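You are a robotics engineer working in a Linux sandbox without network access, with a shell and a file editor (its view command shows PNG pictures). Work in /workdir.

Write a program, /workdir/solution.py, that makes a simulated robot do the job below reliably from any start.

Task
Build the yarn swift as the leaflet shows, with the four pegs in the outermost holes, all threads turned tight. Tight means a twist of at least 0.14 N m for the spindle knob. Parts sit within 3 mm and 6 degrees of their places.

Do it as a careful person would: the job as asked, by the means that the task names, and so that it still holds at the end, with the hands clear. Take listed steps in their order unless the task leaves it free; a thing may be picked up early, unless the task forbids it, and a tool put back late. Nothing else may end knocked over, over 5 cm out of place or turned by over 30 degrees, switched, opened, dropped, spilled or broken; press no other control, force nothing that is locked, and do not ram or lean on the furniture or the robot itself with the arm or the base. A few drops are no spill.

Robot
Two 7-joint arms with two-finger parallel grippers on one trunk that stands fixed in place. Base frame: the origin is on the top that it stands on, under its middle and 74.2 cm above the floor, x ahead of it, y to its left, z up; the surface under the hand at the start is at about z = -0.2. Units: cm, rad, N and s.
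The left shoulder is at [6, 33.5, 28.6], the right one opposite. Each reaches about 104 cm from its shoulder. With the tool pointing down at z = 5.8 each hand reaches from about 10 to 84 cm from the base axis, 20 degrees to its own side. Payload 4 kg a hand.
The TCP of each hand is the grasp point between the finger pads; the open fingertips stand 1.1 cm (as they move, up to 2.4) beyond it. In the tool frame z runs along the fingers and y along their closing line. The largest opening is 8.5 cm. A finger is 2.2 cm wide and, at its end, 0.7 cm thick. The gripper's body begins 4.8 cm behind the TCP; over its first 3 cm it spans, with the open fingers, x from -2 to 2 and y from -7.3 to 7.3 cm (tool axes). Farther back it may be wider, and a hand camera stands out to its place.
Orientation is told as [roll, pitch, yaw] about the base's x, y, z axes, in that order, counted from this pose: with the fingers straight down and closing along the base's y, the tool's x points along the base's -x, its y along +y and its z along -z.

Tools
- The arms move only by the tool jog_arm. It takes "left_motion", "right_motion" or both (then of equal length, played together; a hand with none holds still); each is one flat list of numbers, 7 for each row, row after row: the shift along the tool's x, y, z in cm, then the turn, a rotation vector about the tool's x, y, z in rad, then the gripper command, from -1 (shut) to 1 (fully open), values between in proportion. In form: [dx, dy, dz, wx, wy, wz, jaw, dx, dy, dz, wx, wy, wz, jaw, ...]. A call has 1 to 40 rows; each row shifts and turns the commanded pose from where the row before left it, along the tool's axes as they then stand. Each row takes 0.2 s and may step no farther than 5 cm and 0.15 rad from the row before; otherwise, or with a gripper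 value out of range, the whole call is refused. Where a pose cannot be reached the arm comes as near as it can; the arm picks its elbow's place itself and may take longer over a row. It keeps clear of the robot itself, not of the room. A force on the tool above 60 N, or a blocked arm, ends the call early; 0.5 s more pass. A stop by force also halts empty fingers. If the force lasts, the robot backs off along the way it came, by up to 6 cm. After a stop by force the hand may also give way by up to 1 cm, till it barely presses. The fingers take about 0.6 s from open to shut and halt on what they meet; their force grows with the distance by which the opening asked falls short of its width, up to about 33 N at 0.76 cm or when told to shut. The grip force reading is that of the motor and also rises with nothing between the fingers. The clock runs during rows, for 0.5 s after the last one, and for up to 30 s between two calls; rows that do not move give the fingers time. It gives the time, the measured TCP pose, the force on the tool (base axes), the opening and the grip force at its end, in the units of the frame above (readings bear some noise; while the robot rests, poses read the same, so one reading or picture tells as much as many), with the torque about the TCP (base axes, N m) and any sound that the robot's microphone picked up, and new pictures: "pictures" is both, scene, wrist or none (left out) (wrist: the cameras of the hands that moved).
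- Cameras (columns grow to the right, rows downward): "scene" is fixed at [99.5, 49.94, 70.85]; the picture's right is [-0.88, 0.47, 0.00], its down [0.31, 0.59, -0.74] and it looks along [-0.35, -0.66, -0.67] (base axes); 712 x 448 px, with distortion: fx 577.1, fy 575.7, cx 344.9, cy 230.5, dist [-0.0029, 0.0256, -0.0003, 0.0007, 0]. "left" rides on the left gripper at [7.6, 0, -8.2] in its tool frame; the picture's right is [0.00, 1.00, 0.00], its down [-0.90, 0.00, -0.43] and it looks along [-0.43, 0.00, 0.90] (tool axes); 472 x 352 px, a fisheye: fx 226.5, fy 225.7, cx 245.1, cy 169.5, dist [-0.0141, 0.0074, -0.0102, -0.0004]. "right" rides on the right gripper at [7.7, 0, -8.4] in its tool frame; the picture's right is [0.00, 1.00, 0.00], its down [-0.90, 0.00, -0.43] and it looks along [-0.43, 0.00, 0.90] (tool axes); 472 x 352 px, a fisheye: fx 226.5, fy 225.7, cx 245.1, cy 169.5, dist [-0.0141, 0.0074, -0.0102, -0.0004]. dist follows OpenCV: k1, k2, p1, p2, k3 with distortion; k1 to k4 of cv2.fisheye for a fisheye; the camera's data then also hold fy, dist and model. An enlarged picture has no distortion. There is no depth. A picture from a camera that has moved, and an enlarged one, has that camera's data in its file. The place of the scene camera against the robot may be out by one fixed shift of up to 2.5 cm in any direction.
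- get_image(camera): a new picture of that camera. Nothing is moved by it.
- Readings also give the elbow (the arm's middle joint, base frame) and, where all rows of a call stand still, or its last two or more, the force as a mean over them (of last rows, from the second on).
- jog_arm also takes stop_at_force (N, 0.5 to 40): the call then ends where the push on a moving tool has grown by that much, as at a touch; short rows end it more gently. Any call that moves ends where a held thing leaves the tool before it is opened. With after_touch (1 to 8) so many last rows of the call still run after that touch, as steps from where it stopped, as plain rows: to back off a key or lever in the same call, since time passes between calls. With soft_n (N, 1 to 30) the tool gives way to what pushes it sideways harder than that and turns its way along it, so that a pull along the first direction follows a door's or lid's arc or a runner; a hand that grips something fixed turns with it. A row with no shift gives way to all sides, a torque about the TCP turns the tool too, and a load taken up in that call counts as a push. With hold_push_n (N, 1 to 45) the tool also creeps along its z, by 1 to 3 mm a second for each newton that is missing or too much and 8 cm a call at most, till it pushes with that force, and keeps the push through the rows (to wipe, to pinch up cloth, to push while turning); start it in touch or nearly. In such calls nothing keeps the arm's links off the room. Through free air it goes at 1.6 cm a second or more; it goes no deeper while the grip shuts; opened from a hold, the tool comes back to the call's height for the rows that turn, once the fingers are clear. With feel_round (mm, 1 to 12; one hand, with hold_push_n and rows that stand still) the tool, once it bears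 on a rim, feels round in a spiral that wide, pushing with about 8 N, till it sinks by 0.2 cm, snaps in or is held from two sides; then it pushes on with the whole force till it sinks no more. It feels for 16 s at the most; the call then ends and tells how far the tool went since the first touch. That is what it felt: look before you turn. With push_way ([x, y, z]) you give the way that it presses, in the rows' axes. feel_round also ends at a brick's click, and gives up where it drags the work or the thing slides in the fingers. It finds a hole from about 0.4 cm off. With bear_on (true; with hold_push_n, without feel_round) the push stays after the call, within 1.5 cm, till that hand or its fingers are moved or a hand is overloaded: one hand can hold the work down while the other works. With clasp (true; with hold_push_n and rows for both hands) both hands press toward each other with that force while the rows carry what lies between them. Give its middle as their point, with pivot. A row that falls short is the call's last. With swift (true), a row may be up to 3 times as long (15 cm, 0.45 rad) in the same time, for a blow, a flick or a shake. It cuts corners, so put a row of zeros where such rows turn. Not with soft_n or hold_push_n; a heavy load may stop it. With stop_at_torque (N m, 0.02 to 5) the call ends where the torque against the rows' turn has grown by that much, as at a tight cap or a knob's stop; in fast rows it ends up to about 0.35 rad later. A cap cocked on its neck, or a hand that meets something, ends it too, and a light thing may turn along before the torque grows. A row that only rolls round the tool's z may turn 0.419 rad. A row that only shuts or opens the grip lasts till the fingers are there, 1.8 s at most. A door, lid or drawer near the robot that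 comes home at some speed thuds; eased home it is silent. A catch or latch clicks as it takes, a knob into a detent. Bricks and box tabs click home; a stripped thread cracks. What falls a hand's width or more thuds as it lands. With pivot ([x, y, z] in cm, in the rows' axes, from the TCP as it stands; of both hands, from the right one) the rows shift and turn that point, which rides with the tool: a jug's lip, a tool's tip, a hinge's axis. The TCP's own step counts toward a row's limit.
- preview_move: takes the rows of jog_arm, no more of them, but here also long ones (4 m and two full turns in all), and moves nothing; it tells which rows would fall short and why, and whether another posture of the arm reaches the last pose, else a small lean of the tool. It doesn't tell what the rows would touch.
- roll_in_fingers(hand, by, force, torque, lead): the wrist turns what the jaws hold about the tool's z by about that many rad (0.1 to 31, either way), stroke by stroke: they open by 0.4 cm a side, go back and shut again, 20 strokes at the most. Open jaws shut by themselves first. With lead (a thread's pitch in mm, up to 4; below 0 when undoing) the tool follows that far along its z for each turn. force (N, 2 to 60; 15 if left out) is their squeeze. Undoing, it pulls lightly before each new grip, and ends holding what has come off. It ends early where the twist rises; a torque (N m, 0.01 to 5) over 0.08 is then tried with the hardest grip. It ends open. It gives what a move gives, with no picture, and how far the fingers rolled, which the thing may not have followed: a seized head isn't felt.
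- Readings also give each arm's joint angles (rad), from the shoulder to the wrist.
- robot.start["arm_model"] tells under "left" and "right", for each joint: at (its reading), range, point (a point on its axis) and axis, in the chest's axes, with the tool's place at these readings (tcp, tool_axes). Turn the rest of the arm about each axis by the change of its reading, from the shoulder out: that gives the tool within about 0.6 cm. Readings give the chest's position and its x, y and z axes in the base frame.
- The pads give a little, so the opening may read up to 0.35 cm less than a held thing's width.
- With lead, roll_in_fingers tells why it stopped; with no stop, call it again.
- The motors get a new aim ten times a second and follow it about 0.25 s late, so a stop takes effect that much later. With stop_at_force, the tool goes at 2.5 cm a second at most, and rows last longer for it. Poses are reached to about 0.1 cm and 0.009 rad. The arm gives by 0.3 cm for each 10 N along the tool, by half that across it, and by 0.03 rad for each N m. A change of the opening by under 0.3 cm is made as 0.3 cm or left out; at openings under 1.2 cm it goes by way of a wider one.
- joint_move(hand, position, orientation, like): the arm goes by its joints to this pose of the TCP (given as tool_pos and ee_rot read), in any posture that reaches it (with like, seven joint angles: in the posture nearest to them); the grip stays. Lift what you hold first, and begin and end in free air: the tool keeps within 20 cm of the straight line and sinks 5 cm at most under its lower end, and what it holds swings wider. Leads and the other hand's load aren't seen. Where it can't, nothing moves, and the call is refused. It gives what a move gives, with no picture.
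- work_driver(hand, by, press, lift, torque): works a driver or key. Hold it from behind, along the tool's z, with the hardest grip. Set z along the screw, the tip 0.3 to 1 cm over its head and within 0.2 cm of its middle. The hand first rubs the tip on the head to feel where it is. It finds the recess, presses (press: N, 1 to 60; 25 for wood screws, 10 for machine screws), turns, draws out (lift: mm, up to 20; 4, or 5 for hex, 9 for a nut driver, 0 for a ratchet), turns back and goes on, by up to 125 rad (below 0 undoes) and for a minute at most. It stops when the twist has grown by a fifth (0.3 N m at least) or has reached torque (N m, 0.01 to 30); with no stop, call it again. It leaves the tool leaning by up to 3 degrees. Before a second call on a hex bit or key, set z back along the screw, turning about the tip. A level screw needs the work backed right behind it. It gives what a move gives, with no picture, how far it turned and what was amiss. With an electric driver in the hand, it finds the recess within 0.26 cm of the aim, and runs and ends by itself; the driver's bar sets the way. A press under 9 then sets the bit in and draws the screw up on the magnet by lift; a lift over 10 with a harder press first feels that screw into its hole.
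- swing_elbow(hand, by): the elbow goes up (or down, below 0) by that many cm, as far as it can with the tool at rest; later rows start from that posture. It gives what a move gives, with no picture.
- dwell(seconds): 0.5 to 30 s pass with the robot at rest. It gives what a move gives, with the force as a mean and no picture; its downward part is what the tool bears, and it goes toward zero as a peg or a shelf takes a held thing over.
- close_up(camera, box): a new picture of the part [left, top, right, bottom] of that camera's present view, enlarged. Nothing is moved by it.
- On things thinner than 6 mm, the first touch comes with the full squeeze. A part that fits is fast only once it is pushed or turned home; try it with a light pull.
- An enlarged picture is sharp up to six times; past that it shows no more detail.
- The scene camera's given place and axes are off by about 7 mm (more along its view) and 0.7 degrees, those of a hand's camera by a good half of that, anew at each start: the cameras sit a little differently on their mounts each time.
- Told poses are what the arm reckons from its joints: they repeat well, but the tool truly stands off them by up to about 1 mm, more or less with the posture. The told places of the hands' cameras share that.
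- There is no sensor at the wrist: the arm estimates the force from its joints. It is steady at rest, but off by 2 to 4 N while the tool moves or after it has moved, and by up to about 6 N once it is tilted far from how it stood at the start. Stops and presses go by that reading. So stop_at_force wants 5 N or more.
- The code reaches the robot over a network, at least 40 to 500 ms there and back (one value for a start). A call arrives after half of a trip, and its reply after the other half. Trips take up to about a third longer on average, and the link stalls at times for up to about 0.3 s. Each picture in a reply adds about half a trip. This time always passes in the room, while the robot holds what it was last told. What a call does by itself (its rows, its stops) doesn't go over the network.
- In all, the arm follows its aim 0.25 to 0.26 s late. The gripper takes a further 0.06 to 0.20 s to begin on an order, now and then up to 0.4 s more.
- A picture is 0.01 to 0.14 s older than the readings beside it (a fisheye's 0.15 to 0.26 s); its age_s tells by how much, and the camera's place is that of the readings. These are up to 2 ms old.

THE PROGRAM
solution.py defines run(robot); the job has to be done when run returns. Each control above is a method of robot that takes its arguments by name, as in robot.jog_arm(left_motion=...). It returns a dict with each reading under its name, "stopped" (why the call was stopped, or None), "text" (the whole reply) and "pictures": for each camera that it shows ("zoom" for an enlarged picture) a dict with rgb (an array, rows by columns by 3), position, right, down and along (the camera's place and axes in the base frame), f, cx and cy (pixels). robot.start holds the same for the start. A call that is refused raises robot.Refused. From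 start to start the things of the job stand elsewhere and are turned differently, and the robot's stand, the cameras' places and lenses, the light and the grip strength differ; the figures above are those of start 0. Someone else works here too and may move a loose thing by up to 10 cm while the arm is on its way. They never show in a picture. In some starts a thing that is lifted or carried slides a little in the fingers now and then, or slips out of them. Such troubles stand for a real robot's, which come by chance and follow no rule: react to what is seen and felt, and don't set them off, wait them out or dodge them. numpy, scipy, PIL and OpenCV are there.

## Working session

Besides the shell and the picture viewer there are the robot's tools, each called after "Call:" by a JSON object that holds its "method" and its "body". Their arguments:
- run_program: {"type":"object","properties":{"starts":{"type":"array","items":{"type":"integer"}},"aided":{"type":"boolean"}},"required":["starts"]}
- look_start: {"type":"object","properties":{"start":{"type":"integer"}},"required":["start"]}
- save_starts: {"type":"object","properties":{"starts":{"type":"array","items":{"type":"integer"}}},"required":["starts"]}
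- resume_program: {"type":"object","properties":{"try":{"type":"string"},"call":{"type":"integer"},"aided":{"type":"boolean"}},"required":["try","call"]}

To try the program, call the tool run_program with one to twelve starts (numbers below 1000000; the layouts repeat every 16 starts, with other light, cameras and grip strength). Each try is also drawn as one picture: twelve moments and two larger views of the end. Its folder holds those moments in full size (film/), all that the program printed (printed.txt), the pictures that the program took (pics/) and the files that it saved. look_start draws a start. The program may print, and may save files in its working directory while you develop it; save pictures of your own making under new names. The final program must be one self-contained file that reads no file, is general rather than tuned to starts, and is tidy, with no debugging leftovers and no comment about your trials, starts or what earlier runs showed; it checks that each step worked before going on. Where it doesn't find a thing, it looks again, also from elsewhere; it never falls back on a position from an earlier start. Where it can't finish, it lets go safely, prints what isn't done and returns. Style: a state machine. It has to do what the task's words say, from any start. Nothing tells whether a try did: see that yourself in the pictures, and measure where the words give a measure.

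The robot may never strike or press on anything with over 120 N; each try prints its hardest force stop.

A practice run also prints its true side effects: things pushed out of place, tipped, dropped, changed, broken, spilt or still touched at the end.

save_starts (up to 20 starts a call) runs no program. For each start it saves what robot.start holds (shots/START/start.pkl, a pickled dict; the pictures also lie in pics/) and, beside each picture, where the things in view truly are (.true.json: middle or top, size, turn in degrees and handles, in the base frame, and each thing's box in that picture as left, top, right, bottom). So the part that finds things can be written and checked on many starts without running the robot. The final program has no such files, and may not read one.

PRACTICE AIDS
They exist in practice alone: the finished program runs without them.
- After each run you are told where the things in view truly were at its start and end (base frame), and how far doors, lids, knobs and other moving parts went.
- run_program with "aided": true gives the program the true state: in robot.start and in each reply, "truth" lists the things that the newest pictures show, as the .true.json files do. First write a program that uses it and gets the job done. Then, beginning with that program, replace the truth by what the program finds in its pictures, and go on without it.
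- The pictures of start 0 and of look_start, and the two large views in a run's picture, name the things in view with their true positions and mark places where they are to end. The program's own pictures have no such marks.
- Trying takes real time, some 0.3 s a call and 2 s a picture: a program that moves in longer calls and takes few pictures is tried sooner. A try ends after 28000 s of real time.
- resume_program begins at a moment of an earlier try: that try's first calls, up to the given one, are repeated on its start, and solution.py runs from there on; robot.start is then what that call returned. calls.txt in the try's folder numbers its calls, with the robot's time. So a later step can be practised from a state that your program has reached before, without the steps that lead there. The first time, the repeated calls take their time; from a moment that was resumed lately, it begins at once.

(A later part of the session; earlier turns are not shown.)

```bash
cd /workdir && cat src/h_job.py
```

```text
# ---------------------------------------------------------------- the job

MOST_TRIES = 10
TIGHT = 0.2
WRIST_RANGE = 2.3


def way_out(tool):
    """The most upward direction in which the fingers can leave a part."""
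    return unit(Z - tool[2, 1] * tool[:3, 1])


class Job:
    """The state machine. Each state does one step, checks it and returns the next state.

    `name` is the part in work and `goal` the pose that it is to end in. `drift` is the motion
    from there to where the hand's camera sees that pose.
    """

    def __init__(self, robot):
        self.robot, self.crew, self.tries = robot, Crew(robot), Counter()
        self.name, self.views = "board", []
        self.bench = self.plan = self.goal = self.drift = None

    def run(self):
        state = self.survey
        while state:
            try:
                self.robot.tag = f"{state.__name__} {self.name}"; note("==", len(self.robot.log), self.robot.tag); _S[len(self.robot.log)] = self.robot.tag, snapshot(self)  # dev
                state = state()
            except (Setback, self.robot.Refused) as trouble:
                print(f"{self.name}: {trouble}")
                note("SETBACK", trouble)  # dev
                self.tries[self.name] += 1
                state = self.recover if self.tries[self.name] < MOST_TRIES else self.give_up

    # ---- states

    def survey(self):
        self.views = self.crew.survey()
        self.bench = self.crew.bench
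        for peg, place in zip(PEGS, self.bench.rack_places()):
            self.bench.parts[peg] = Body(self.bench.kit["peg"], place)
        return self.take_stock

    def take_stock(self):
        self.views += [self.crew.overlook(point) for point in self.crew.lookouts()[:3]]
        for self.name in ("base", "pale arm", "dark arm", "cross foot", "collar", "bush", "knob"):
            if self.name not in self.bench.parts:
                self.crew.locate(self.name, self.views)
        self.views = []
        return self.choose

    def choose(self):
        """Plan for the next part of the leaflet, or for one that lies in its way."""
        self.crew.locate_swift()
        if not self.left_to_do():
            return self.finish
        due = self.left_to_do()[0]
        self.name = (self.bench.in_the_way(due) + [due])[0]
        self.crew.locate(self.name)
        self.plan = plan_for(self.crew.arms, self.bench, self.name, self.name == due)
        note("plan", self.name, self.plan.arm.side, self.plan.final, round(self.plan.cost, 1), self.plan.pick[:3, 3], self.plan.put[:3, 3])  # dev
        return self.reach

    def reach(self):
        """Bring the open hand over the part, and see that it still lies there."""
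        plan, body = self.plan, self.bench.parts[self.name]
        hand = np.vstack([*hand_skin(WIDE_OPEN), *hand_skin(plan.opening)])
        rise = self.bench.relief().lift(apply(plan.pick, hand), 2.0, 1.6)
        self.crew.travel(plan.arm, shifted(plan.pick, rise * way_out(plan.pick)))
        turn = 0.3 / body.shape.half.max() * (isinstance(body.shape, Bar) or tilt(body.pose) > 0.2)
        seen = fit(body, [self.arm.look()], (0.4, 0.4, 0), turn * Z, self.bench.without(self.name), pose(body.middle))
        note("reach", seen.middle - body.middle, round(seen.support, 2))  # dev
        if seen.support < 0.8 * SURE or norm(seen.middle - body.middle) > 0.5:
            raise Setback("it is no longer where it was")
        plan.pick = seen.pose @ inverse(body.pose) @ plan.pick
        self.bench.parts[self.name] = seen
        return self.grip

    def grip(self):
        arm, plan, body = self.arm, self.plan, self.bench.parts[self.name]
        up = way_out(plan.pick)
        arm.go(shifted(plan.pick, (arm.aim - plan.pick)[:3, 3] @ up * up), opening=plan.opening)
        arm.move(plan.pick, step=0.5, rest=3, stop_at_force=10)
        if norm((arm.tool - plan.pick)[:3, 3]) > 0.4:
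            raise Setback("the fingers didn't get down to it")
        arm.move(opening=0)
        arm.load = self.bench.parts.pop(self.name).at(inverse(plan.pick) @ body.pose)
        self.goal, self.drift = plan.put @ arm.load.pose, pose()
        self.feel_load()
        off_goal = at_height((body.pose - self.goal)[:3, 3], 0)
        if self.name == "knob" and plan.final and norm(off_goal) < 0.5:
            self.drift = pose(off_goal)
            return self.screw_on
        arm.go(shifted(arm.aim, (0.6 - body.shape.bottom) * up), step=0.5)
        self.feel_load()
        return self.align if plan.final else self.lay_down

    def lay_down(self):
        arm = self.arm
        self.crew.travel(arm, self.over(2.0))
        arm.load = self.load_in([arm.close_up(self.held.middle, 8.0)])
        arm.go(self.over(2.0))
        arm.move(self.over(0.0), step=0.25, stop_at_force=6)
        self.let_go()
        self.tries[self.name] += 1
        return self.choose if self.tries[self.name] < MOST_TRIES else self.give_up

    def align(self):
        """Measure the held part and its seat in the same pictures, taken from either side."""
        arm, views, since_slide = self.arm, [], 0
        near_side = np.copysign(SIDESTEP, (inverse(self.over(0.0)) @ arm.aim)[1, 3])
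        for side in (near_side, -near_side):
            self.crew.travel(arm, self.over(self.clearance() + 1.1) @ pose(side * Y))
            self.feel_load()
            views.append(arm.close_up([self.mouth(), self.held.place, apply(self.held.pose, arm.load.shape.top * Z)], 3.0))
            seen = self.load_in(views[-1:])
            if norm(seen.place - arm.load.place) > 0.5:
                arm.load, since_slide = seen, len(views) - 1
        arm.load, self.drift = self.load_in(views[since_slide:]), self.drift_in(views)
        if arm.strain(self.over(self.clearance())) == np.inf:
            raise Setback("it has slid too far in the fingers")
        return self.enter

    def enter(self):
        """Start the part on the spindle or in its hole, and see that nothing was pushed aside by that."""
        arm, before = self.arm, self.arm.load
        touch = self.clearance() - before.shape.half[2] * (isinstance(before.shape, Bar) and before.shape.notch < 0)
        arm.go(self.over(self.clearance() + 1.0), step=2.0)
        arm.go(self.over(touch + 0.5), step=1.0)
        arm.move(self.over(touch - 0.9), step=0.15, stop_at_force=6)
        self.feel_load()
        depth = touch - self.height()
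        note("enter depth", round(depth, 2), (arm.tool - self.over(0))[:2, 3], arm.force)  # dev
        if self.name == "knob":
            return self.screw_on if depth > 0.2 else self.lift_off
        views = [arm.close_up([self.mouth(), self.held.middle], 4.0)]
        seen = self.load_in(views)
        depth -= norm(seen.place - before.place)
        if self.name in PEGS:
            host = self.bench.host(self.name, self.goal).at(self.drift)
            depth += (fit(host, views, (0.1, 0.1, 0.6), 0, self.bench.without(*ARMS)).place - host.place)[2]
        note("net depth", round(depth, 2))  # dev
        if depth > 0.45:
            return self.lower
        arm.load = seen
        return self.lift_off

    def lower(self):
        for _ in range(2):
            self.arm.move(self.over(0.0 if self.name in PEGS else -0.15), step=0.25, stop_at_force=7)
            self.feel_load()
            note("lower", (self.arm.tool - self.over(0))[:3, 3], self.arm.force)  # dev
            if self.height() < 0.6:
                self.let_go()
                return self.check
        return self.lift_off

    def lift_off(self):
        """The part didn't go on: take it off for another try."""
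        self.arm.go(shifted(self.arm.aim, (self.clearance() + 1.2 - self.height()) * Z), step=0.8)
        if self.tries[self.name] % 3 == 2:
            raise Setback("it doesn't go on in this grip")
        self.tries[self.name] += 1
        return self.align

    def screw_on(self):
        """Turn the knob down stroke by stroke, until it has twice stood up to a twist."""
        arm, axis, torque = self.arm, self.mouth(), 0.0
        wound_up = tool_pose(at_height(axis, self.over(0.0)[2, 3]), bearing(axis - arm.shoulder) + WRIST_RANGE)
        self.bench.parts["knob"], arm.load = arm.load.at(self.goal), None
        for _ in range(40):
            snug = torque > 0.6 * TIGHT
            # Bearing down keeps the swift from turning along on the felt.
            arm.screw(axis, 0.15 if snug else arm.twist(arm.aim) + WRIST_RANGE, 0.135, 9, stop_at_torque=0.25)
            arm.screw(axis, 0.13, 0.04, 11)
            # The torque reading has an offset, which shows once the fingers are open.
            torque = arm.steady_torque()
            note("stroke", round(arm.twist(arm.aim), 2), round(arm.roll, 2), (arm.tool - wound_up)[:3, 3], arm.gap)  # dev
            arm.move(opening=self.plan.opening)
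            torque -= arm.steady_torque()
            note("torque", round(torque, 2))  # dev
            if snug and torque > TIGHT:
                self.crew.locate_swift()
                self.goal = self.bench.parts["knob"].pose = self.bench.seats("knob")[0]
                return self.check
            arm.go(wound_up)
            arm.move(opening=0)
            if arm.gap < grip_width(self.bench.kit["knob"]) - 0.6:
                raise Setback("it is no longer on the spindle")
        raise Setback("it doesn't get tight")

    def check(self):
        """See that the part sits in its place."""
        bench, name, body = self.bench, self.name, self.bench.parts[self.name]
        views = self.crew.close_ups(body)
        seen = seat = body.at(self.host_in(views).pose @ self.goal)
        for doubt in (0.7, 0.15):
            seen = fit(seen, views, (0.05, 0.05, doubt), 0.03 * doubt * Z, bench.without(name))
        note("check", seen.middle - seat.middle, round(colour_match(kind_of(name), seen, views), 2), round(seen.support, 2))  # dev
        if seen.support * colour_match(kind_of(name), seen, views) < 0.7 * SURE:
            raise Setback("it isn't in its place")
        if seen.place[2] > max(seat.place[2], body.place[2]) + 0.3:
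            bench.parts[name] = seen
            raise Setback("it doesn't sit right")
        bench.fitted.append(name)
        return self.choose

    def recover(self):
        """Take stock of the hand after a setback."""
        arm = self.arm
        if arm.load and self.holding():
            return self.replan
        if arm.load:
            over_seat = self.plan.final and norm((self.held.pose - self.goal)[:2, 3]) < 0.6
            if not over_seat:
                self.goal = shifted(self.held.pose, (self.bench.board.place[2] - self.held.skin[:, 2].min()) * Z)
            self.let_go()
            return self.check if over_seat and self.name != "knob" else self.choose
        if arm.opening == 0:
            arm.move(opening=self.plan.opening)
        arm.untangle()
        return self.survey if not self.bench else self.take_stock if self.views else self.choose

    def replan(self):
        """Find a new way for a part that is still held: to its place or, for a new grip, aside."""
        arm, bench, name = self.arm, self.bench, self.name
        self.crew.locate_swift()
        persist = self.plan.final and self.tries[name] % 3 > 0
        for final in (True,) * persist + (False,) + (True,) * self.plan.final:
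            for goal in bench.seats(name) if final else bench.lay_bys(name):
                ends = [goal @ turn for turn in symmetries(name, arm.load.shape)]
                _, best, opening = best_stance(arm, [shifted(end, 0.25 * Z) for end in ends], inverse(arm.load.pose),
                                               bench.relief(), grip_width(arm.load.shape), leeway(final))
                if best is not None:
                    self.goal, self.drift, self.plan.final, self.plan.opening = ends[best], pose(), final, opening
                    return self.align if final else self.lay_down
        return self.set_down

    def set_down(self):
        """Put the part on whatever is under it."""
        self.arm.move(shifted(self.arm.aim, -20 * Z), step=0.5, stop_at_force=6)
        self.goal = self.held.pose
        self.let_go()
        return self.choose if self.tries[self.name] < MOST_TRIES else self.give_up

    def give_up(self):
        arm = self.arm
        if arm.load and self.holding():
            return self.set_down
        arm.move(opening=max(arm.opening, arm.gap + 1.0))
        arm.move(shifted(arm.aim, max(0, 26 - arm.aim[2, 3]) * Z))
        print("Not done: " + ", ".join(self.left_to_do() or ["the last check"]))
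        return None

    def finish(self):
        self.crew.travel(self.arm, self.arm.rest_pose())
        print("The swift is built.")
        return None

    # ---- what the states share

    @property
    def arm(self):
        return self.crew.active

    @property
    def held(self):
        """The held part in the base frame."""
        return self.arm.load.at(self.arm.tool @ self.arm.load.pose)

    def left_to_do(self):
        return [name for name in (*STACK, *PEGS) if not self.bench or name not in self.bench.fitted]

    def over(self, height):
        """The tool's pose with the held part that high over its goal."""
        return shifted(self.drift @ self.goal @ inverse(self.arm.load.pose), height * Z)

    def height(self):
        return (self.arm.tool - self.over(0.0))[2, 3]

    def mouth(self):
        """Where the part has to go on or in: the spindle's tip, or the top of a peg's hole."""
        tip = apply(self.bench.parts["base"].pose, self.bench.kit["spindle"].top * Z)
        return apply(self.drift, self.goal[:3, 3] if self.name in PEGS else tip)

    def clearance(self):
        """How high over its goal the held part is clear of that."""
        return self.mouth()[2] - self.arm.load.at(self.drift @ self.goal).skin[:, 2].min()

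    def holding(self):
        return -0.45 < self.arm.gap - grip_width(self.arm.load.shape) < 0.9

    def feel_load(self):
        if not self.holding():
            raise Setback("it isn't in the fingers")

    def let_go(self):
        self.arm.move(opening=max(self.plan.opening, self.arm.gap + 0.7, 2 * self.arm.load.shape.half[1] + 0.5))
        self.bench.parts[self.name], self.arm.load = self.arm.load.at(self.goal), None

    def load_in(self, views):
        """The held part as the views show it. It can slide along the pads and turn between them."""
        before, views = self.arm.load, [view.in_hand() for view in views]
        fingers, pinch = finger_bodies(grip_width(before.shape) + 0.06), pose(1.5 * Z, swing(Z, -self.arm.tool[2, :3]))

        def settle(start, sideways, downward):
            load = fit(start, views, (sideways, 0.1, downward), (0.01, downward / 4, 0.01), fingers, pinch)
            return fit(load, views, (0.15, 0.1, 0.15), (0.01, 0.04, 0.01), fingers, pinch)

        found = [settle(before, *doubts) for doubts in ((0.15, 0.15), (0.02, 0.6), (0.6, 0.6))]
        if likeliest(found).support < SURE:
            found += [settle(before.at(pinch @ pose((x, 0, z), turn * Y) @ inverse(pinch) @ before.pose), 0.4, 0.4)
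                      for x, z, turn in product((-1, 0, 1), (0, 1), (-0.4, -0.2, 0, 0.2, 0.4))]
        load = max(found, key=lambda body: body.support / (1 + 0.3 * min(norm(body.middle - before.middle), 1)))
        note("load", load.place - before.place, rotvec(load.pose @ inverse(before.pose)), round(load.support, 2))  # dev
        return load if load.support > 0.7 * SURE else before

    def host_in(self, views):
        """What the part goes onto, as one body whose pose is how the views show it to have moved."""
        host, about = self.bench.host(self.name, self.goal), pose(self.mouth())
        others = [body for body in self.bench.without() if body not in host.shape.bodies]
        for doubt in (0.5, 0.15):
            host = fit(host, views, (doubt, doubt, 0.2), doubt / 15 * Z, others, host.pose @ about)
        note("host", apply(host.pose, about[:3, 3]) - about[:3, 3], rotvec(host.pose), round(host.support, 2))  # dev
        if host.support < 0.7 * SURE:
            raise Setback("its seat isn't where it was")
        return host

    def drift_in(self, views):
        """How far the views show the goal to be from where it was thought to be."""
        bench, host = self.bench, self.host_in(views)
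        if self.name in PEGS:
            return host.pose
        spindle = Body(bench.kit["spindle"], host.pose @ bench.parts["base"].pose)
        axis = fit(spindle, views, 0.06, 0, [host]).place
        note("tip", axis - spindle.place)  # dev
        drift = shifted(host.pose, axis - spindle.place)
        if self.name != "pale arm":
            return drift
        dark = fit(bench.joined(["dark arm"]).at(drift), views, 0.15, 0.03 * Z, about=pose(axis))
        note("dark", rotvec(dark.pose @ inverse(drift)), round(dark.support, 2))  # dev
        if dark.support < 0.8 * SURE:
            raise Setback("the dark arm has turned")
        return turn_about(axis, rotvec(dark.pose @ inverse(drift))) @ drift


def run(robot):
    Job(robot).run()
```

```bash
cd /workdir && cat src/e_arm.py src/g_crew.py
```

```text
# ---------------------------------------------------------------- arms

WIDE_OPEN = 8.5
UPPER_ARM, FOREARM, WRIST = 42.1, 31.45, 31.0
REACH = UPPER_ARM + FOREARM - 1.2
LOWEST_ELBOW = 36.5


def split(tool):
    """A tool's attitude as the heading of its camera side and a swing from straight down."""
    lean = swing(-Z, tool[:3, 2])
    return bearing(pose(turn=-lean)[:3, :3] @ tool[:3, 0]), lean


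def blend(a, b, share):
    step = inverse(a) @ b
    return a @ pose(share * step[:3, 3], share * rotvec(step))


class Arm:
    """One arm with its gripper and camera.

    `aim` is the commanded pose, `tool` the read one, `load` the held part in the tool's frame.
    """

    def __init__(self, robot, side):
        self.robot, self.side = robot, side
        self.sign = 1 if side == "left" else -1
        start = robot.start
        first_joint, second_joint = start["arm_model"][side]["point"][:2]
        self.shoulder = at_height(first_joint, second_joint[2]) + start["chest position"]
        self.opening, self.fix, self.load = WIDE_OPEN, np.eye(4), None
        self.read(start)
        self.aim = self.tool
        self.first_view = self.view_of(start["pictures"][side])
        self.mount = inverse(self.tool) @ self.first_view.told

    def read(self, reply):
        reading = lambda name: np.array(reply[f"{self.side}_{name}"])
        turn = Rotation.from_euler("xyz", reading("ee_rot")).as_matrix() @ np.diag([-1, 1, -1])
        self.tool = pose(reading("tool_pos"), turn)
        self.gap, self.force = float(reading("finger_gap")), reading("force")
        self.moment, self.joints, self.elbow = reading("moment"), reading("joint angles"), reading("elbow")
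        self.roll = -self.sign * self.joints[6]
        return reply

    def twist(self, tool):
        """About the last joint's angle; it is zero with the camera away from the shoulder."""
        wrist = apply(tool, -WRIST * Z) - self.shoulder
        return wrap(split(tool)[0] - bearing(wrist))

    def strain(self, tool, leeway=0.0):
        """How awkward a pose is, with leeway to either side and above; infinite where it is out of reach."""
        wrist = apply(tool, -WRIST * Z) - self.shoulder
        stretch = norm(wrist + np.copysign(leeway, wrist @ tool[:3, 1]) * tool[:3, 1] + 2 * leeway * Z)
        twist, across = abs(self.twist(tool)), -self.sign * tool[1, 3]
        if not 30 < stretch < REACH or twist > 2.4 or across > 32:
            return np.inf
        elbow = self.highest_elbow(tool)
        bend = norm(swing(self.shoulder + wrist - elbow, tool[:3, 2]))
        if bend > 1.95 or elbow[2] < LOWEST_ELBOW:
            return np.inf
        excess = np.maximum([stretch - 66, 0.4 - bend, across - 15, LOWEST_ELBOW + 8 - elbow[2]], 0)
        return 0.1 * twist ** 2 + excess @ (excess[0] / 30, 3, 0.05, excess[3] / 6)

    def highest_elbow(self, tool):
        wrist = apply(tool, -WRIST * Z) - self.shoulder
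        cosine = (UPPER_ARM ** 2 + wrist @ wrist - FOREARM ** 2) / (2 * UPPER_ARM * norm(wrist))
        slope = np.arcsin(unit(wrist)[2]) + np.arccos(min(cosine, 1))
        return self.shoulder + UPPER_ARM * (np.cos(slope) * compass(bearing(wrist)) + np.sin(slope) * Z)

    def route(self, start, goals, step=4.5):
        """Poses a row apart that lead through the goals, without winding the wrist over its stop."""
        poses, twist = [start], self.twist(start)
        if start is self.aim:
            twist = self.roll + wrap(twist - self.roll)
        for goal in goals:
            origin = poses[-1]
            (heading, lean), (last_heading, last_lean) = split(origin), split(goal)
            turn = self.twist(goal) - twist
            twist += turn
            turn += wrap(last_heading - heading - turn)
            shift = goal[:3, 3] - origin[:3, 3]
            rows = int(max(norm(shift) / step, np.hypot(turn, norm(last_lean - lean)) / 0.14)) + 1
            while True:
                leg = [pose(origin[:3, 3] + k * shift, lean + k * (last_lean - lean))
                       @ tool_pose((0, 0, 0), heading + k * turn) for k in np.linspace(0, 1, rows + 1)]
                if max(norm(rotvec(inverse(a) @ b)) for a, b in zip(leg, leg[1:])) < 0.149:
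                    break
                rows += 1
            poses += leg[1:]
        return poses[1:]

    def move(self, *goals, step=4.5, opening=None, rest=0, **options):
        """Go through the goals. Returns why the robot stopped early, or None."""
        poses = self.route(self.aim, goals, step)
        poses += [poses[-1] if poses else self.aim] * rest
        return self.follow(poses or [self.aim], opening, **options)

    def go(self, *goals, **options):
        """A move that has to arrive."""
        stopped = self.move(*goals, rest=1, **options)
        if stopped:
            raise Setback(stopped)

    def follow(self, poses, opening=None, **options):
        if opening is not None:
            self.opening = np.clip(opening, 0, WIDE_OPEN)
        for first in range(0, len(poses), 40):
            path = [self.aim] + poses[first:first + 40]
            steps = [inverse(a) @ b for a, b in zip(path, path[1:])]
            rows = [[*s[:3, 3], *rotvec(s), 2 * self.opening / WIDE_OPEN - 1] for s in steps]
            motion = {f"{self.side}_motion": np.round(rows, 6).ravel().tolist()}
            stopped = self.read(self.robot.jog_arm(**motion, **options))["stopped"]
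            if stopped:
                self.aim = self.tool
                return stopped
            short = norm((path[-1] - self.tool)[:3, 3])
            self.aim = blend(path[-1], self.tool, 0.3 if short < 0.5 else 1.0)
            if short > 1.5:
                return "the arm fell short"
        return None

    def screw(self, axis, by, pace, push, **options):
        """Turn clockwise about an upright axis by `pace` a row, bearing down with a push (N)."""
        angles = np.r_[0, 0, np.arange(0, by, pace)]
        self.move(*[turn_about(axis, -angle * Z) @ self.aim for angle in angles], rest=1, hold_push_n=push, **options)

    def steady_torque(self):
        self.read(self.robot.dwell(seconds=1.0))
        self.aim = self.tool
        return self.moment[2]

    def cruise(self, poses):
        """A long move in free air. A low elbow is raised on the way, to keep it off the leaflet."""
        legs = 1 if self.highest_elbow(poses[-1])[2] > LOWEST_ELBOW + 18 else len(poses) // 9 + 1
        for leg in np.array_split(poses, legs):
            self.go(*leg)
            room = self.highest_elbow(self.tool)[2] - self.elbow[2]
            if self.elbow[2] - room < LOWEST_ELBOW + 10 and room > 1.2:
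                self.read(self.robot.swing_elbow(hand=self.side, by=float(room)))
                note("elbow", self.side, round(room, 1), self.elbow, self.highest_elbow(self.tool), (self.tool - self.aim)[:3, 3])  # dev

    def untangle(self):
        """Bring a shoulder that has turned over back to its usual posture, high in free air."""
        if self.joints[1] > 0.05 and abs(self.joints[2]) < 1.3:
            return
        self.go(shifted(self.aim, max(0, 33 - self.aim[2, 3]) * Z))
        self.read(self.robot.joint_move(hand=self.side, position=[50, 30 * self.sign, 33], orientation=[0, 0, np.pi],
                                        like=[0, 0.4, 0, 1.4, 0, 1.3, 0]))
        self.aim = self.tool

    def hull(self):
        """Points all over the hand, opened wide if it is empty, and all over its load as it may sag."""
        points = list(hand_skin(round(self.gap)))
        if not self.load:
            return np.vstack([*points, *hand_skin(WIDE_OPEN)])
        skin, up = self.load.skin, self.tool[2, :3]
        return np.vstack([*points, skin, skin - np.outer(0.5 + 0.2 * norm(np.cross(skin, up)), up)])

    def view_of(self, picture):
        return View(picture, self.fix, self.tool, self.gap, self.load)

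    def look(self):
        return self.view_of(self.robot.get_image(camera=self.side)["pictures"][self.side])

    def close_up(self, points, margin):
        """An enlarged picture that takes in the points and a margin (cm) round them."""
        eye = self.tool @ self.mount @ self.fix
        points = np.reshape(points, (-1, 3))
        pixels, _ = self.first_view.project(apply(self.first_view.pose @ inverse(eye), points))
        size = np.array(self.first_view.rgb.shape[1::-1])
        rim = margin * self.first_view.focal[0] / norm(points - eye[:3, 3]).min()
        half = np.clip(np.ptp(pixels, axis=0).max() / 2 + rim, 40, 140)
        middle = np.clip((pixels.min(0) + pixels.max(0)) / 2, half, size - half)
        box = np.r_[middle - half, middle + half].astype(int).tolist()
        return self.view_of(self.robot.close_up(camera=self.side, box=box)["pictures"]["zoom"])

    def viewpoint(self, point, distance, twist, lean):
        """A tool pose from which the camera looks at the point, drawn in until it is in reach."""
        tool = tool_pose(point, bearing(point - self.shoulder) + twist, lean)
        tool = shifted(tool, point - apply(tool @ self.mount, distance * Z))
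        for _ in range(40):
            wrist = apply(tool, -WRIST * Z) - self.shoulder
            if norm(wrist) < REACH - 3:
                break
            tool = shifted(tool, -compass(bearing(wrist)))
        return tool

    def rest_pose(self):
        return tool_pose(self.shoulder + (40, 17 * self.sign, 7), -0.6 * self.sign)


# ---------------------------------------------------------------- moving and looking about

SURE = 0.3
CALIBRATION_VIEWS = ((-1.9, 0.4, 28, 12), (-1.0, -0.15, 23, 18), (0.0, 0.35, 23, 18),
                     (1.0, -0.15, 23, 18), (1.9, 0.4, 28, 26))


class Crew:
    """Both arms at the bench. One works while the other waits aside."""

    def __init__(self, robot):
        self.arms = Arm(robot, "left"), Arm(robot, "right")
        self.active, self.bench = self.arms[1], None

    def survey(self):
        """Find the board and calibrate the cameras on it. Returns the views taken."""
        views = [arm.first_view for arm in self.arms]
        for arm in self.arms:
            arm.untangle()
            arm.go(shifted(arm.aim, max(0, 28 - arm.aim[2, 3]) * Z), tool_pose((50, 26 * arm.sign, 33), 0, 0.15))
            views.append(arm.look())
        board, _ = find_board(views, 0.5, 0.4)
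        heights = []
        for number, arm in enumerate(self.arms):
            other = self.arms[1 - number]
            other.go(shifted(other.aim, max(0, 28 - other.aim[2, 3]) * Z), other.rest_pose())
            taken, along = [], X * np.sign(board.pose[1, 0]) * arm.sign
            for twist, lean, distance, offset in CALIBRATION_VIEWS:
                tool = arm.viewpoint(apply(board.pose, offset * along), distance, twist * arm.sign, lean)
                arm.go(shifted(tool, max(0, 16 - tool[2, 3]) * Z))
                taken.append(arm.look())
            arm.fix, height = calibrate(taken, board)
            for view in views[number:4:2]:
                view.pose = view.told @ arm.fix
            views += taken
            heights.append(height)
        self.bench = Bench(*find_board(views, np.mean(heights), 0.0))
        return views

    def travel(self, arm, goal):
        """Take a hand and its load to a pose, over whatever is in the way."""
        if arm is not self.active:
            self.travel(self.active, self.active.rest_pose())
            self.active = arm
        relief, hull = self.bench.relief(), arm.hull()
        step, margin = (2.0, 1.2) if arm.load else (3.0, 2.0)
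        path = [arm.aim] + arm.route(arm.aim, [goal], step)
        straight = np.array([tool[2, 3] for tool in path])
        needed = straight + [relief.lift(apply(tool, hull), margin, 0.8 * margin) for tool in path]
        needed = np.maximum(needed, straight.min() if arm.load else straight)
        needed[[0, -1]] = np.maximum(needed, straight)[[0, -1]]
        apart = np.abs(np.subtract.outer(*[np.arange(len(path))] * 2))
        rises = np.max(needed - step * np.maximum(apart - 1, 0), axis=1) - straight
        path = [shifted(tool, rise * Z) for tool, rise in zip(path, rises)]
        if not arm.load and arm.opening < WIDE_OPEN:
            arm.go(path.pop(0))
            arm.opening = WIDE_OPEN
        arm.cruise([*path, goal])

    def vantage(self, point, distance):
        """The arm and pose that suit a look at a point from above. A hand with a load does its own looking."""
        relief, options = self.bench.relief(), []
        hulls = {arm: arm.hull() for arm in ([self.active] if self.active.load else self.arms)}
        for arm, twist, lean in product(hulls, np.linspace(-2, 2, 9), (0.1, 0.35, 0.6)):
            tool = arm.viewpoint(point, distance, twist, lean)
            ends = [tool @ pose(side * Y) for side in (-5, 5)]
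            rise = max(0, *[relief.lift(apply(end, hulls[arm]), 2.0, 1.6) for end in ends])
            tool = shifted(tool, rise * Z)
            slant = norm(unit((tool @ arm.mount)[:3, 3] - point)[:2])
            effort = 0.15 * abs(twist - arm.roll) + 0.6 * (arm is not self.active)
            strain = max(arm.strain(shifted(end, rise * Z)) for end in ends)
            options.append((min(strain, 99) + 5 * slant ** 2 + rise / 5 + effort, arm, tool))
        return min(options, key=lambda option: option[0])[1:]

    def overlook(self, point):
        arm, tool = self.vantage(point, 27)
        self.travel(arm, tool)
        return arm.look()

    def close_ups(self, body):
        """Two enlarged pictures of a body from above."""
        arm, tool = self.vantage(body.middle, 17 + 0.45 * body.shape.half.max())
        views = []
        for side in (-5, 5):
            self.travel(arm, tool @ pose(side * Y))
            views.append(arm.close_up(body.skin, 2.0))
        return views

    def lookouts(self):
        board = self.bench.board
        return [apply(board.pose, board.shape.half * (x, y * np.sign(board.pose[0, 1]), 0))
                for y in (0.6, -0.4) for x in (-0.7, -0.25, 0.2, 0.65)]

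    def candidates(self, name, views):
        """Where the views seem to show a part, anywhere on or near the board."""
        bench, kind = self.bench, kind_of(name)
        found = sightings(kind, bench.kit[kind], views, bench.ground(bench.board.place, 52, 28), bench.around(name))
        return [guess for guess in found[:3] if guess.support > 0.75 * SURE]

    def inspect(self, name, guess):
        """Measure a part in close-ups of where it is thought to be. Returns whether it is there."""
        kind, reach, others = kind_of(name), guess.shape.half.max() + 5, self.bench.around(name)
        for _ in range(2):
            views = self.close_ups(guess)
            found = [measure(kind, guess, views, others, (0.5,))]
            if name in PEGS and found[0].support < SURE:
                found = [likeliest(measure(kind, body, views, others, (0.5,)) for body in leanings(guess))]
            found += sightings(kind, guess.shape, views, self.bench.ground(guess.middle, reach, reach), others, 2)[:2]
            body = likeliest(measure(kind, body, views, others, (0.3, 0.15)) for body in found)
            note("inspect", name, guess.middle, round(guess.support, 2), "->", body.middle, round(tilt(body.pose), 2), round(body.support, 2))  # dev
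            in_full_view, guess = norm((body.middle - guess.middle)[:2]) < 1.8, body
            if in_full_view or body.support < 0.6 * SURE:
                break
        if body.support > SURE:
            self.bench.parts[name] = self.bench.settled(body)
        return body.support > SURE

    def locate(self, name, views=()):
        """Find a part: where it was last or the views show it, then afresh from all over the board."""
        lookouts, tried = self.lookouts(), []
        for guess in self.candidates(name, views)[:1] if views else [self.bench.parts[name]]:
            if self.inspect(name, guess):
                return
            lookouts = [guess.middle] + sorted(lookouts, key=lambda point: norm(point - guess.middle))
        views = []
        for lookout in lookouts:
            views.append(self.overlook(lookout))
            for guess in self.candidates(name, views):
                if all(norm(guess.middle - place) > 2 for place in tried):
                    if self.inspect(name, guess):
                        return
                    tried.append(guess.middle)
        raise Setback(f"the {name} is nowhere in sight")

    def motion(self, names, views):
        """These parts of the swift as one body, whose pose is how the views show it to have moved."""
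        bench = self.bench
        body, others, axis = bench.joined(names), bench.without(*names), pose(bench.parts["base"].place)
        yaws = np.linspace(-0.72, 0.72, 17) if len(names) > 1 else np.linspace(-1.53, 1.53, 35)
        best = likeliest(fit(body.at(turn_about(axis[:3, 3], yaw * Z)), views, (0.6, 0.6, 0), 0.05 * Z, others, axis)
                         for yaw in yaws)
        best = fit(best, views, (0.2, 0.2, 0), 0.02 * Z, others, best.pose @ axis)
        note("swift", names[0], apply(best.pose, axis[:3, 3]), round(np.degrees(rotvec(best.pose)[2]), 1), round(best.support, 2))  # dev
        return best

    def locate_swift(self):
        """Measure where the swift stands, and how its arms are turned."""
        bench = self.bench
        cross = [name for name in bench.fitted if name in ARMS + PEGS]
        stand = [name for name in bench.fitted if name not in cross]
        for _ in range(3):
            views = self.close_ups(bench.joined(stand + cross[:2]))
            found = self.motion(stand, views)
            if found.support > 0.85 * SURE:
                bench.displace(bench.fitted, found.pose)
                if cross:
                    turn = rotvec(self.motion(cross[:2], views).pose)
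                    bench.displace(cross, turn_about(bench.parts["base"].place, turn))
                return
            before = bench.parts["base"].pose
            self.locate("base")
            turn = wrap(rotvec(bench.parts["base"].pose @ inverse(before))[2], np.pi / min(len(stand), 2))
            after = pose(bench.parts["base"].place, turn * Z) @ pose(turn=before[:3, :3])
            bench.parts["base"].pose = before
            bench.displace(bench.fitted, after @ inverse(before))
        raise Setback("the swift can't be made out")
```

```bash
cd /workdir && cat src/f_bench.py
```

```text
# ---------------------------------------------------------------- the bench

# The leaflet: height of each part's seat on the spindle (at scale 1) and its turn against the base.
STACK = {"cross foot": (0.0, np.pi / 2), "bush": (2.0, 0), "dark arm": (4.8, np.pi / 4),
         "pale arm": (4.8, 3 * np.pi / 4), "collar": (6.8, 0), "knob": (8.0, 0)}
PEGS = ("peg 1", "peg 2", "peg 3", "peg 4")
ARMS = ("dark arm", "pale arm")


def kind_of(name):
    return "peg" if name in PEGS else name


class Relief:
    """Heights of all that is on the board.

    Slopes stand for the leaflet behind it and for things beyond its ends; `spare` sets them back.
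    """

    CELL = 0.2
    CORNER = np.array([-80, -50])

    def __init__(self, board, bodies, spare=(0, 0)):
        self.frame, self.widened = inverse(board.pose), {}
        x, y = np.meshgrid(*[np.arange(low, -low, self.CELL, dtype=np.float32) for low in self.CORNER])
        behind = np.sign(self.frame[1, 3]) * y - board.shape.half[1] - 2.5 - spare[1]
        beyond = np.abs(x) - board.shape.half[0] - 6 - spare[0]
        self.heights = np.float32(np.maximum(np.clip(2.3 * behind, 0, 29), np.clip(beyond, 0, 15)) - 0.9)
        skins = [apply(self.frame, solid.skin) for body in bodies for solid in body.solids()]
        for skin in sorted(skins, key=lambda points: points[:, 2].max()):
            cv2.fillConvexPoly(self.heights, cv2.convexHull(self.cells(skin)), skin[:, 2].max())

    def cells(self, points):
        cells = np.round((points[:, :2] - self.CORNER) / self.CELL).astype(np.int32)
        return np.clip(cells, 0, np.int32(self.heights.shape[::-1]) - 1)

    def lift(self, points, beside, above):
        """How far the points must rise to be that far beside or above everything."""
        if beside not in self.widened:
            size = 2 * round(beside / self.CELL) + 1
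            self.widened[beside] = cv2.dilate(self.heights, cv2.getStructuringElement(cv2.MORPH_ELLIPSE, (size, size)))
        points = apply(self.frame, points)
        cols, rows = self.cells(points).T
        return np.max(self.widened[beside][rows, cols] + above - points[:, 2])


class Bench:
    """What is known of the board and the parts. `fitted` names those that are built in."""

    def __init__(self, board, scale):
        self.board, self.scale, self.kit = board, scale, kit(scale)
        self.parts, self.fitted = {}, ["base"]

    def without(self, *names):
        return [self.board] + [body for name, body in self.parts.items() if name not in names]

    def around(self, name):
        """What may hide a part, and doesn't move with it."""
        return self.without(name, *(self.fitted if name == "base" else ()))

    def relief(self, name=None):
        """The relief, if need be without a part. Where that lies off the board, the table is clear."""
        if name not in self.parts:
            return Relief(self.board, self.without())
        frame = inverse(self.board.pose)
        x, y, _ = apply(frame, self.parts[name].middle)
        out = np.array([abs(x), y * np.sign(frame[1, 3])]) - self.board.shape.half[:2]
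        return Relief(self.board, self.without(name), np.maximum(out + 2, 0))

    def ground_under(self, points):
        """The points of felt, or of table beside the board, that lie under these."""
        local = apply(inverse(self.board.pose), points)
        local[..., 2] = -self.scale * np.any(np.abs(local[..., :2]) > self.board.shape.half[:2], axis=-1)
        return apply(self.board.pose, local)

    def ground(self, middle, *half_size):
        return self.ground_under(grid(pose(middle, self.board.pose[:3, :3]), *half_size, 0.25))

    def settled(self, body):
        """A part that seems nearly level is level, and one nearly on the ground is on it."""
        up = body.pose[:3, 2]
        if abs(up[2]) < 0.99:
            return body
        body = body.turned(swing(up, np.sign(up[2]) * Z))
        sink = self.ground_under(body.middle)[2] - body.skin[:, 2].min()
        return body.at(shifted(body.pose, sink * (abs(sink) < 0.3) * Z))

    def joined(self, names):
        return Body(Group(*[self.parts[name] for name in names]), pose())

    def displace(self, names, motion):
        for name in names:
            self.parts[name] = self.parts[name].at(motion @ self.parts[name].pose)

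    def host(self, name, seat):
        """What a part's seat belongs to: an arm for a peg, else the swift as far as it is built."""
        if name in PEGS:
            return self.joined([min(ARMS, key=lambda arm: self.parts[arm].distance(seat[None, :3, 3])[0])])
        return self.joined([other for other in self.fitted if other != name])

    def rack_places(self):
        return [self.board.pose @ pose(self.scale * np.array([37.25, y, 2])) for y in (10.5, 3.5, -3.5, -10.5)]

    def seats(self, name):
        """The poses in which a part may be fitted; of the pegs' holes, the farthest from the rack first."""
        if name in PEGS:
            holes = [self.parts[arm].pose @ pose(self.scale * np.array([x, 0, 2])) for arm in ARMS for x in (18, -18)]
            taken = [self.parts[peg].place for peg in PEGS if peg in self.fitted and peg != name]
            holes = [hole for hole in holes if all(norm(hole[:3, 3] - place) > 8 for place in taken)]
            return sorted(holes, key=lambda hole: hole[:3, 3] @ self.board.pose[:3, 0])
        if name == "pale arm":
            return [self.parts["dark arm"].pose @ pose(turn=np.pi / 2 * Z)]
        return [self.as_in_leaflet(name).pose]

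    def as_in_leaflet(self, name):
        height, turn = STACK[name]
        return Body(self.kit[name], self.parts["base"].pose @ pose(self.scale * height * Z, turn * Z))

    def in_the_way(self, name):
        """Loose parts that lie where this one goes, or so near that they could not be gripped afterwards."""
        if not isinstance(self.kit[kind_of(name)], Bar):
            return []
        seated = self.as_in_leaflet(name)
        relief, room = Relief(self.board, [seated], (99, 99)), 3.4 + 0.7 * STACK[name][0]
        return [other for other in STACK if other != name and other not in self.fitted and
                max(relief.lift(self.parts[other].skin, 2.2, 0) * (name == "cross foot"),
                    relief.lift(self.parts[other].place[None], room, 0)) > 1]

    def lay_bys(self, name):
        """Poses on free felt between the arms: first upright, then lying in various directions."""
        shape, board = self.kit[kind_of(name)], self.board
        swift = [self.as_in_leaflet(bar) for bar in ("cross foot",) + ARMS * (name in ("collar", "knob"))]
        relief, later = self.relief(name), Relief(board, swift, (99, 99))
        spots = grid(board.pose, *(board.shape.half[:2] - (10, 3.5)), 1).reshape(-1, 3)
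        spots = spots[np.argsort(norm(spots - (board.place[0] - 2, 0, 0)))]
        yaws = np.arange(0, 2 * np.pi, np.pi / 4) + bearing(board.pose[:3, 0])
        if isinstance(shape, Bar):
            attitudes = [(0, yaw) for yaw in yaws[:4]]
        else:
            attitudes = [(0, 0)] * (name not in PEGS) + [(np.pi / 2, yaw) for yaw in yaws]
        for (roll, yaw), room in product(attitudes, (4.0, 2.4, 1.2)):
            body = resting(shape, pose(turn=yaw * Z)[:3, :3] @ pose(turn=roll * X)[:3, :3])
            skin = body.skin
            for spot in spots:
                if relief.lift(skin + spot, room, 0) < 0.1 and later.lift(skin + spot, 2.2 * len(swift), 0) < 0.1:
                    yield shifted(body.pose, spot)
                    break


# ---------------------------------------------------------------- planning

LEANS = (0.0, 0.15, 0.35, 0.55, 0.8, -0.3, -0.55, -0.8, 1.0, -1.0, 1.3, -1.3, 1.57, -1.57)
SIDESTEP = 4.0
BEST_LEAN = {"collar": 0.15, "knob": 0.0, "peg": 0.15}


@dataclass
class Plan:
    """The tool poses at which to pick a part and to put it, in its final place or aside."""
    cost: float
    arm: Arm
    pick: np.ndarray
    put: np.ndarray
    opening: float
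    final: bool


def grip_width(shape):
    if isinstance(shape, Bar):
        return 2 * shape.half[1]
    return 2 * (shape.radius - shape.distance(np.array([shape.radius * X + shape.top / 2 * Z]))[0])


def pinches(name, shape, final):
    """Where a part may be taken, the best place first."""
    if isinstance(shape, Bar):
        return [shape.middle - offset * X for offset in (0.0, 3.9, 6.0, 9.0)[final:]]
    return [share * shape.top * Z for share in ((0.38, 0.5, 0.65) if name in PEGS else (0.5,))]


@lru_cache(maxsize=None)
def grips(name, shape, final):
    """Tool poses in a part's frame, with their costs, in series from deep to shallow."""
    leans, shifts = ((0.0,), (0.0,)) if final and name == "knob" else (LEANS, (0.0, 0.5, -0.5))
    places, width, found = pinches(name, shape, final), grip_width(shape), []
    # Pads that bear on the slope under a peg's head squeeze the peg out.
    pads, ceiling = hand_skin(width)[0], 0.8 * shape.top if name in PEGS else np.inf
    for lean, place, shift in product(leans, places, shifts):
        cost = 2 * abs(lean - BEST_LEAN.get(kind_of(name), 0.35)) + 0.4 * (norm(place - places[0]) + abs(shift))
        series = [(cost + 3 * (0.8 - depth) ** 2, tool_pose(place, 0, lean) @ pose((shift, 0, depth - fingertip(width))))
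                  for depth in np.arange(0.8, -0.35, -0.1)]
        found.append([(cost, grip) for cost, grip in series if apply(grip, pads)[:, 2].max() < ceiling])
    return sorted(filter(None, found), key=lambda series: series[0][0])


def symmetries(name, shape):
    """The turns that leave a part as it was."""
    spins = [pose(turn=2 * np.pi * k * Z) for k in np.linspace(0, 1, 2 if isinstance(shape, Bar) else 24, False)]
    if name in ("bush", "collar"):
        spins += [pose(shape.top * Z, np.pi * X) @ spin for spin in spins]
    return spins


def leeway(final):
    """The room to move that the arm needs round a pose: it looks at a final place from either side."""
    return SIDESTEP if final else 1.0


def crowding(relief, tool, width):
    """The cost of having the hand at a pose, and the opening that there is room for."""
    fingers, _ = hand_skin(width)
    if relief.lift(apply(tool, fingers), 0.2, 0.24) < 0:
        for cost, play, beside in ((0.0, 1.6, 1.0), (0.4, 1.6, 0.4), (1.5, 0.7, 0.2)):
            fingers, rest = (apply(tool, points) for points in hand_skin(width + play))
            if relief.lift(fingers, beside, 0.24) < 0 and relief.lift(rest, 1.2, 0.9) < 0:
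                return cost, width + play
    return np.inf, None


def best_stance(arm, frames, grip, relief, width, leeway=0.0):
    """Of a part's like poses, the one that suits a grip best: cost, that pose's number, opening."""
    best = np.inf, None, None
    for number, frame in enumerate(frames):
        tool = frame @ grip
        if tool[2, 2] < -0.5:
            cost = arm.strain(tool, leeway) + 2 * abs(tool[2, 1]) + 0.5 * (1 + tool[2, 2])
            if cost < best[0]:
                extra, opening = crowding(relief, tool, width)
                if cost + extra < best[0]:
                    best = cost + extra, number, opening
    return best


def plan_move(arms, relief, name, body, goals, final):
    """The best way to bring a part to one of the goals in one grip, or None."""
    turns, width, plans = symmetries(name, body.shape), grip_width(body.shape), []
    starts, ends = [body.pose @ turn for turn in turns], [goal @ turn for goal in goals for turn in turns]

    def attempt(arm, cost, grip):
        pick_cost, pick, opening = best_stance(arm, starts, grip, relief, width)
        put_cost, put, room = best_stance(arm, ends * (pick is not None), grip, relief, width, leeway(final))
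        if put is None:
            return None
        return Plan(cost + pick_cost + put_cost, arm, starts[pick] @ grip, ends[put] @ grip, min(opening, room), final)

    for series, arm in product(grips(name, body.shape, final), arms):
        if any(plan.cost < series[0][0] for plan in plans):
            break
        if attempt(arm, *series[-1]):
            plans.append(next(filter(None, (attempt(arm, *grip) for grip in series))))
    return min(plans, key=lambda plan: plan.cost, default=None)


def plan_for(arms, bench, name, due):
    """A plan to fit a part or, where it isn't due or one grip won't do, to lay it down better."""
    body, relief = bench.parts[name], bench.relief(name)
    seats = bench.seats(name)[:1] if due else [bench.as_in_leaflet(name).pose]

    def plan(start, goals, final=False):
        return plan_move(arms, relief, name, body.at(start), goals, final)

    direct = due and plan(body.pose, seats, True)
    if direct:
        return direct
    lay_bys = list(bench.lay_bys(name))
    upright = [lay_by for lay_by in lay_bys if tilt(lay_by) < 0.1]
    # A part that leans out of reach is gripped as if it stood straighter; it settles when let go.
    righting = swing(body.pose[:3, 2], Z)
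    turns = [share * righting for share in ((0, 0.5, 0.75, 1.0) if 0.1 < norm(righting) < 0.7 else (0,))]
    options = []
    for lay_by in lay_bys:
        if options and tilt(lay_by) > 0.1 and upright:
            break
        onward = plan(lay_by, seats, True) or tilt(lay_by) > 0.1 and plan(lay_by, upright)
        for turn in turns if onward else ():
            found = plan(body.turned(turn).pose, [shifted(lay_by, norm(turn) * body.shape.half[1] * Z)])
            if found:
                options.append((found.cost + onward.cost + 3 * norm(turn) ** 0.3, found))
    if not options:
        raise Setback(f"the {name} can't be gripped where it is")
    return min(options, key=lambda option: option[0])[1]
```

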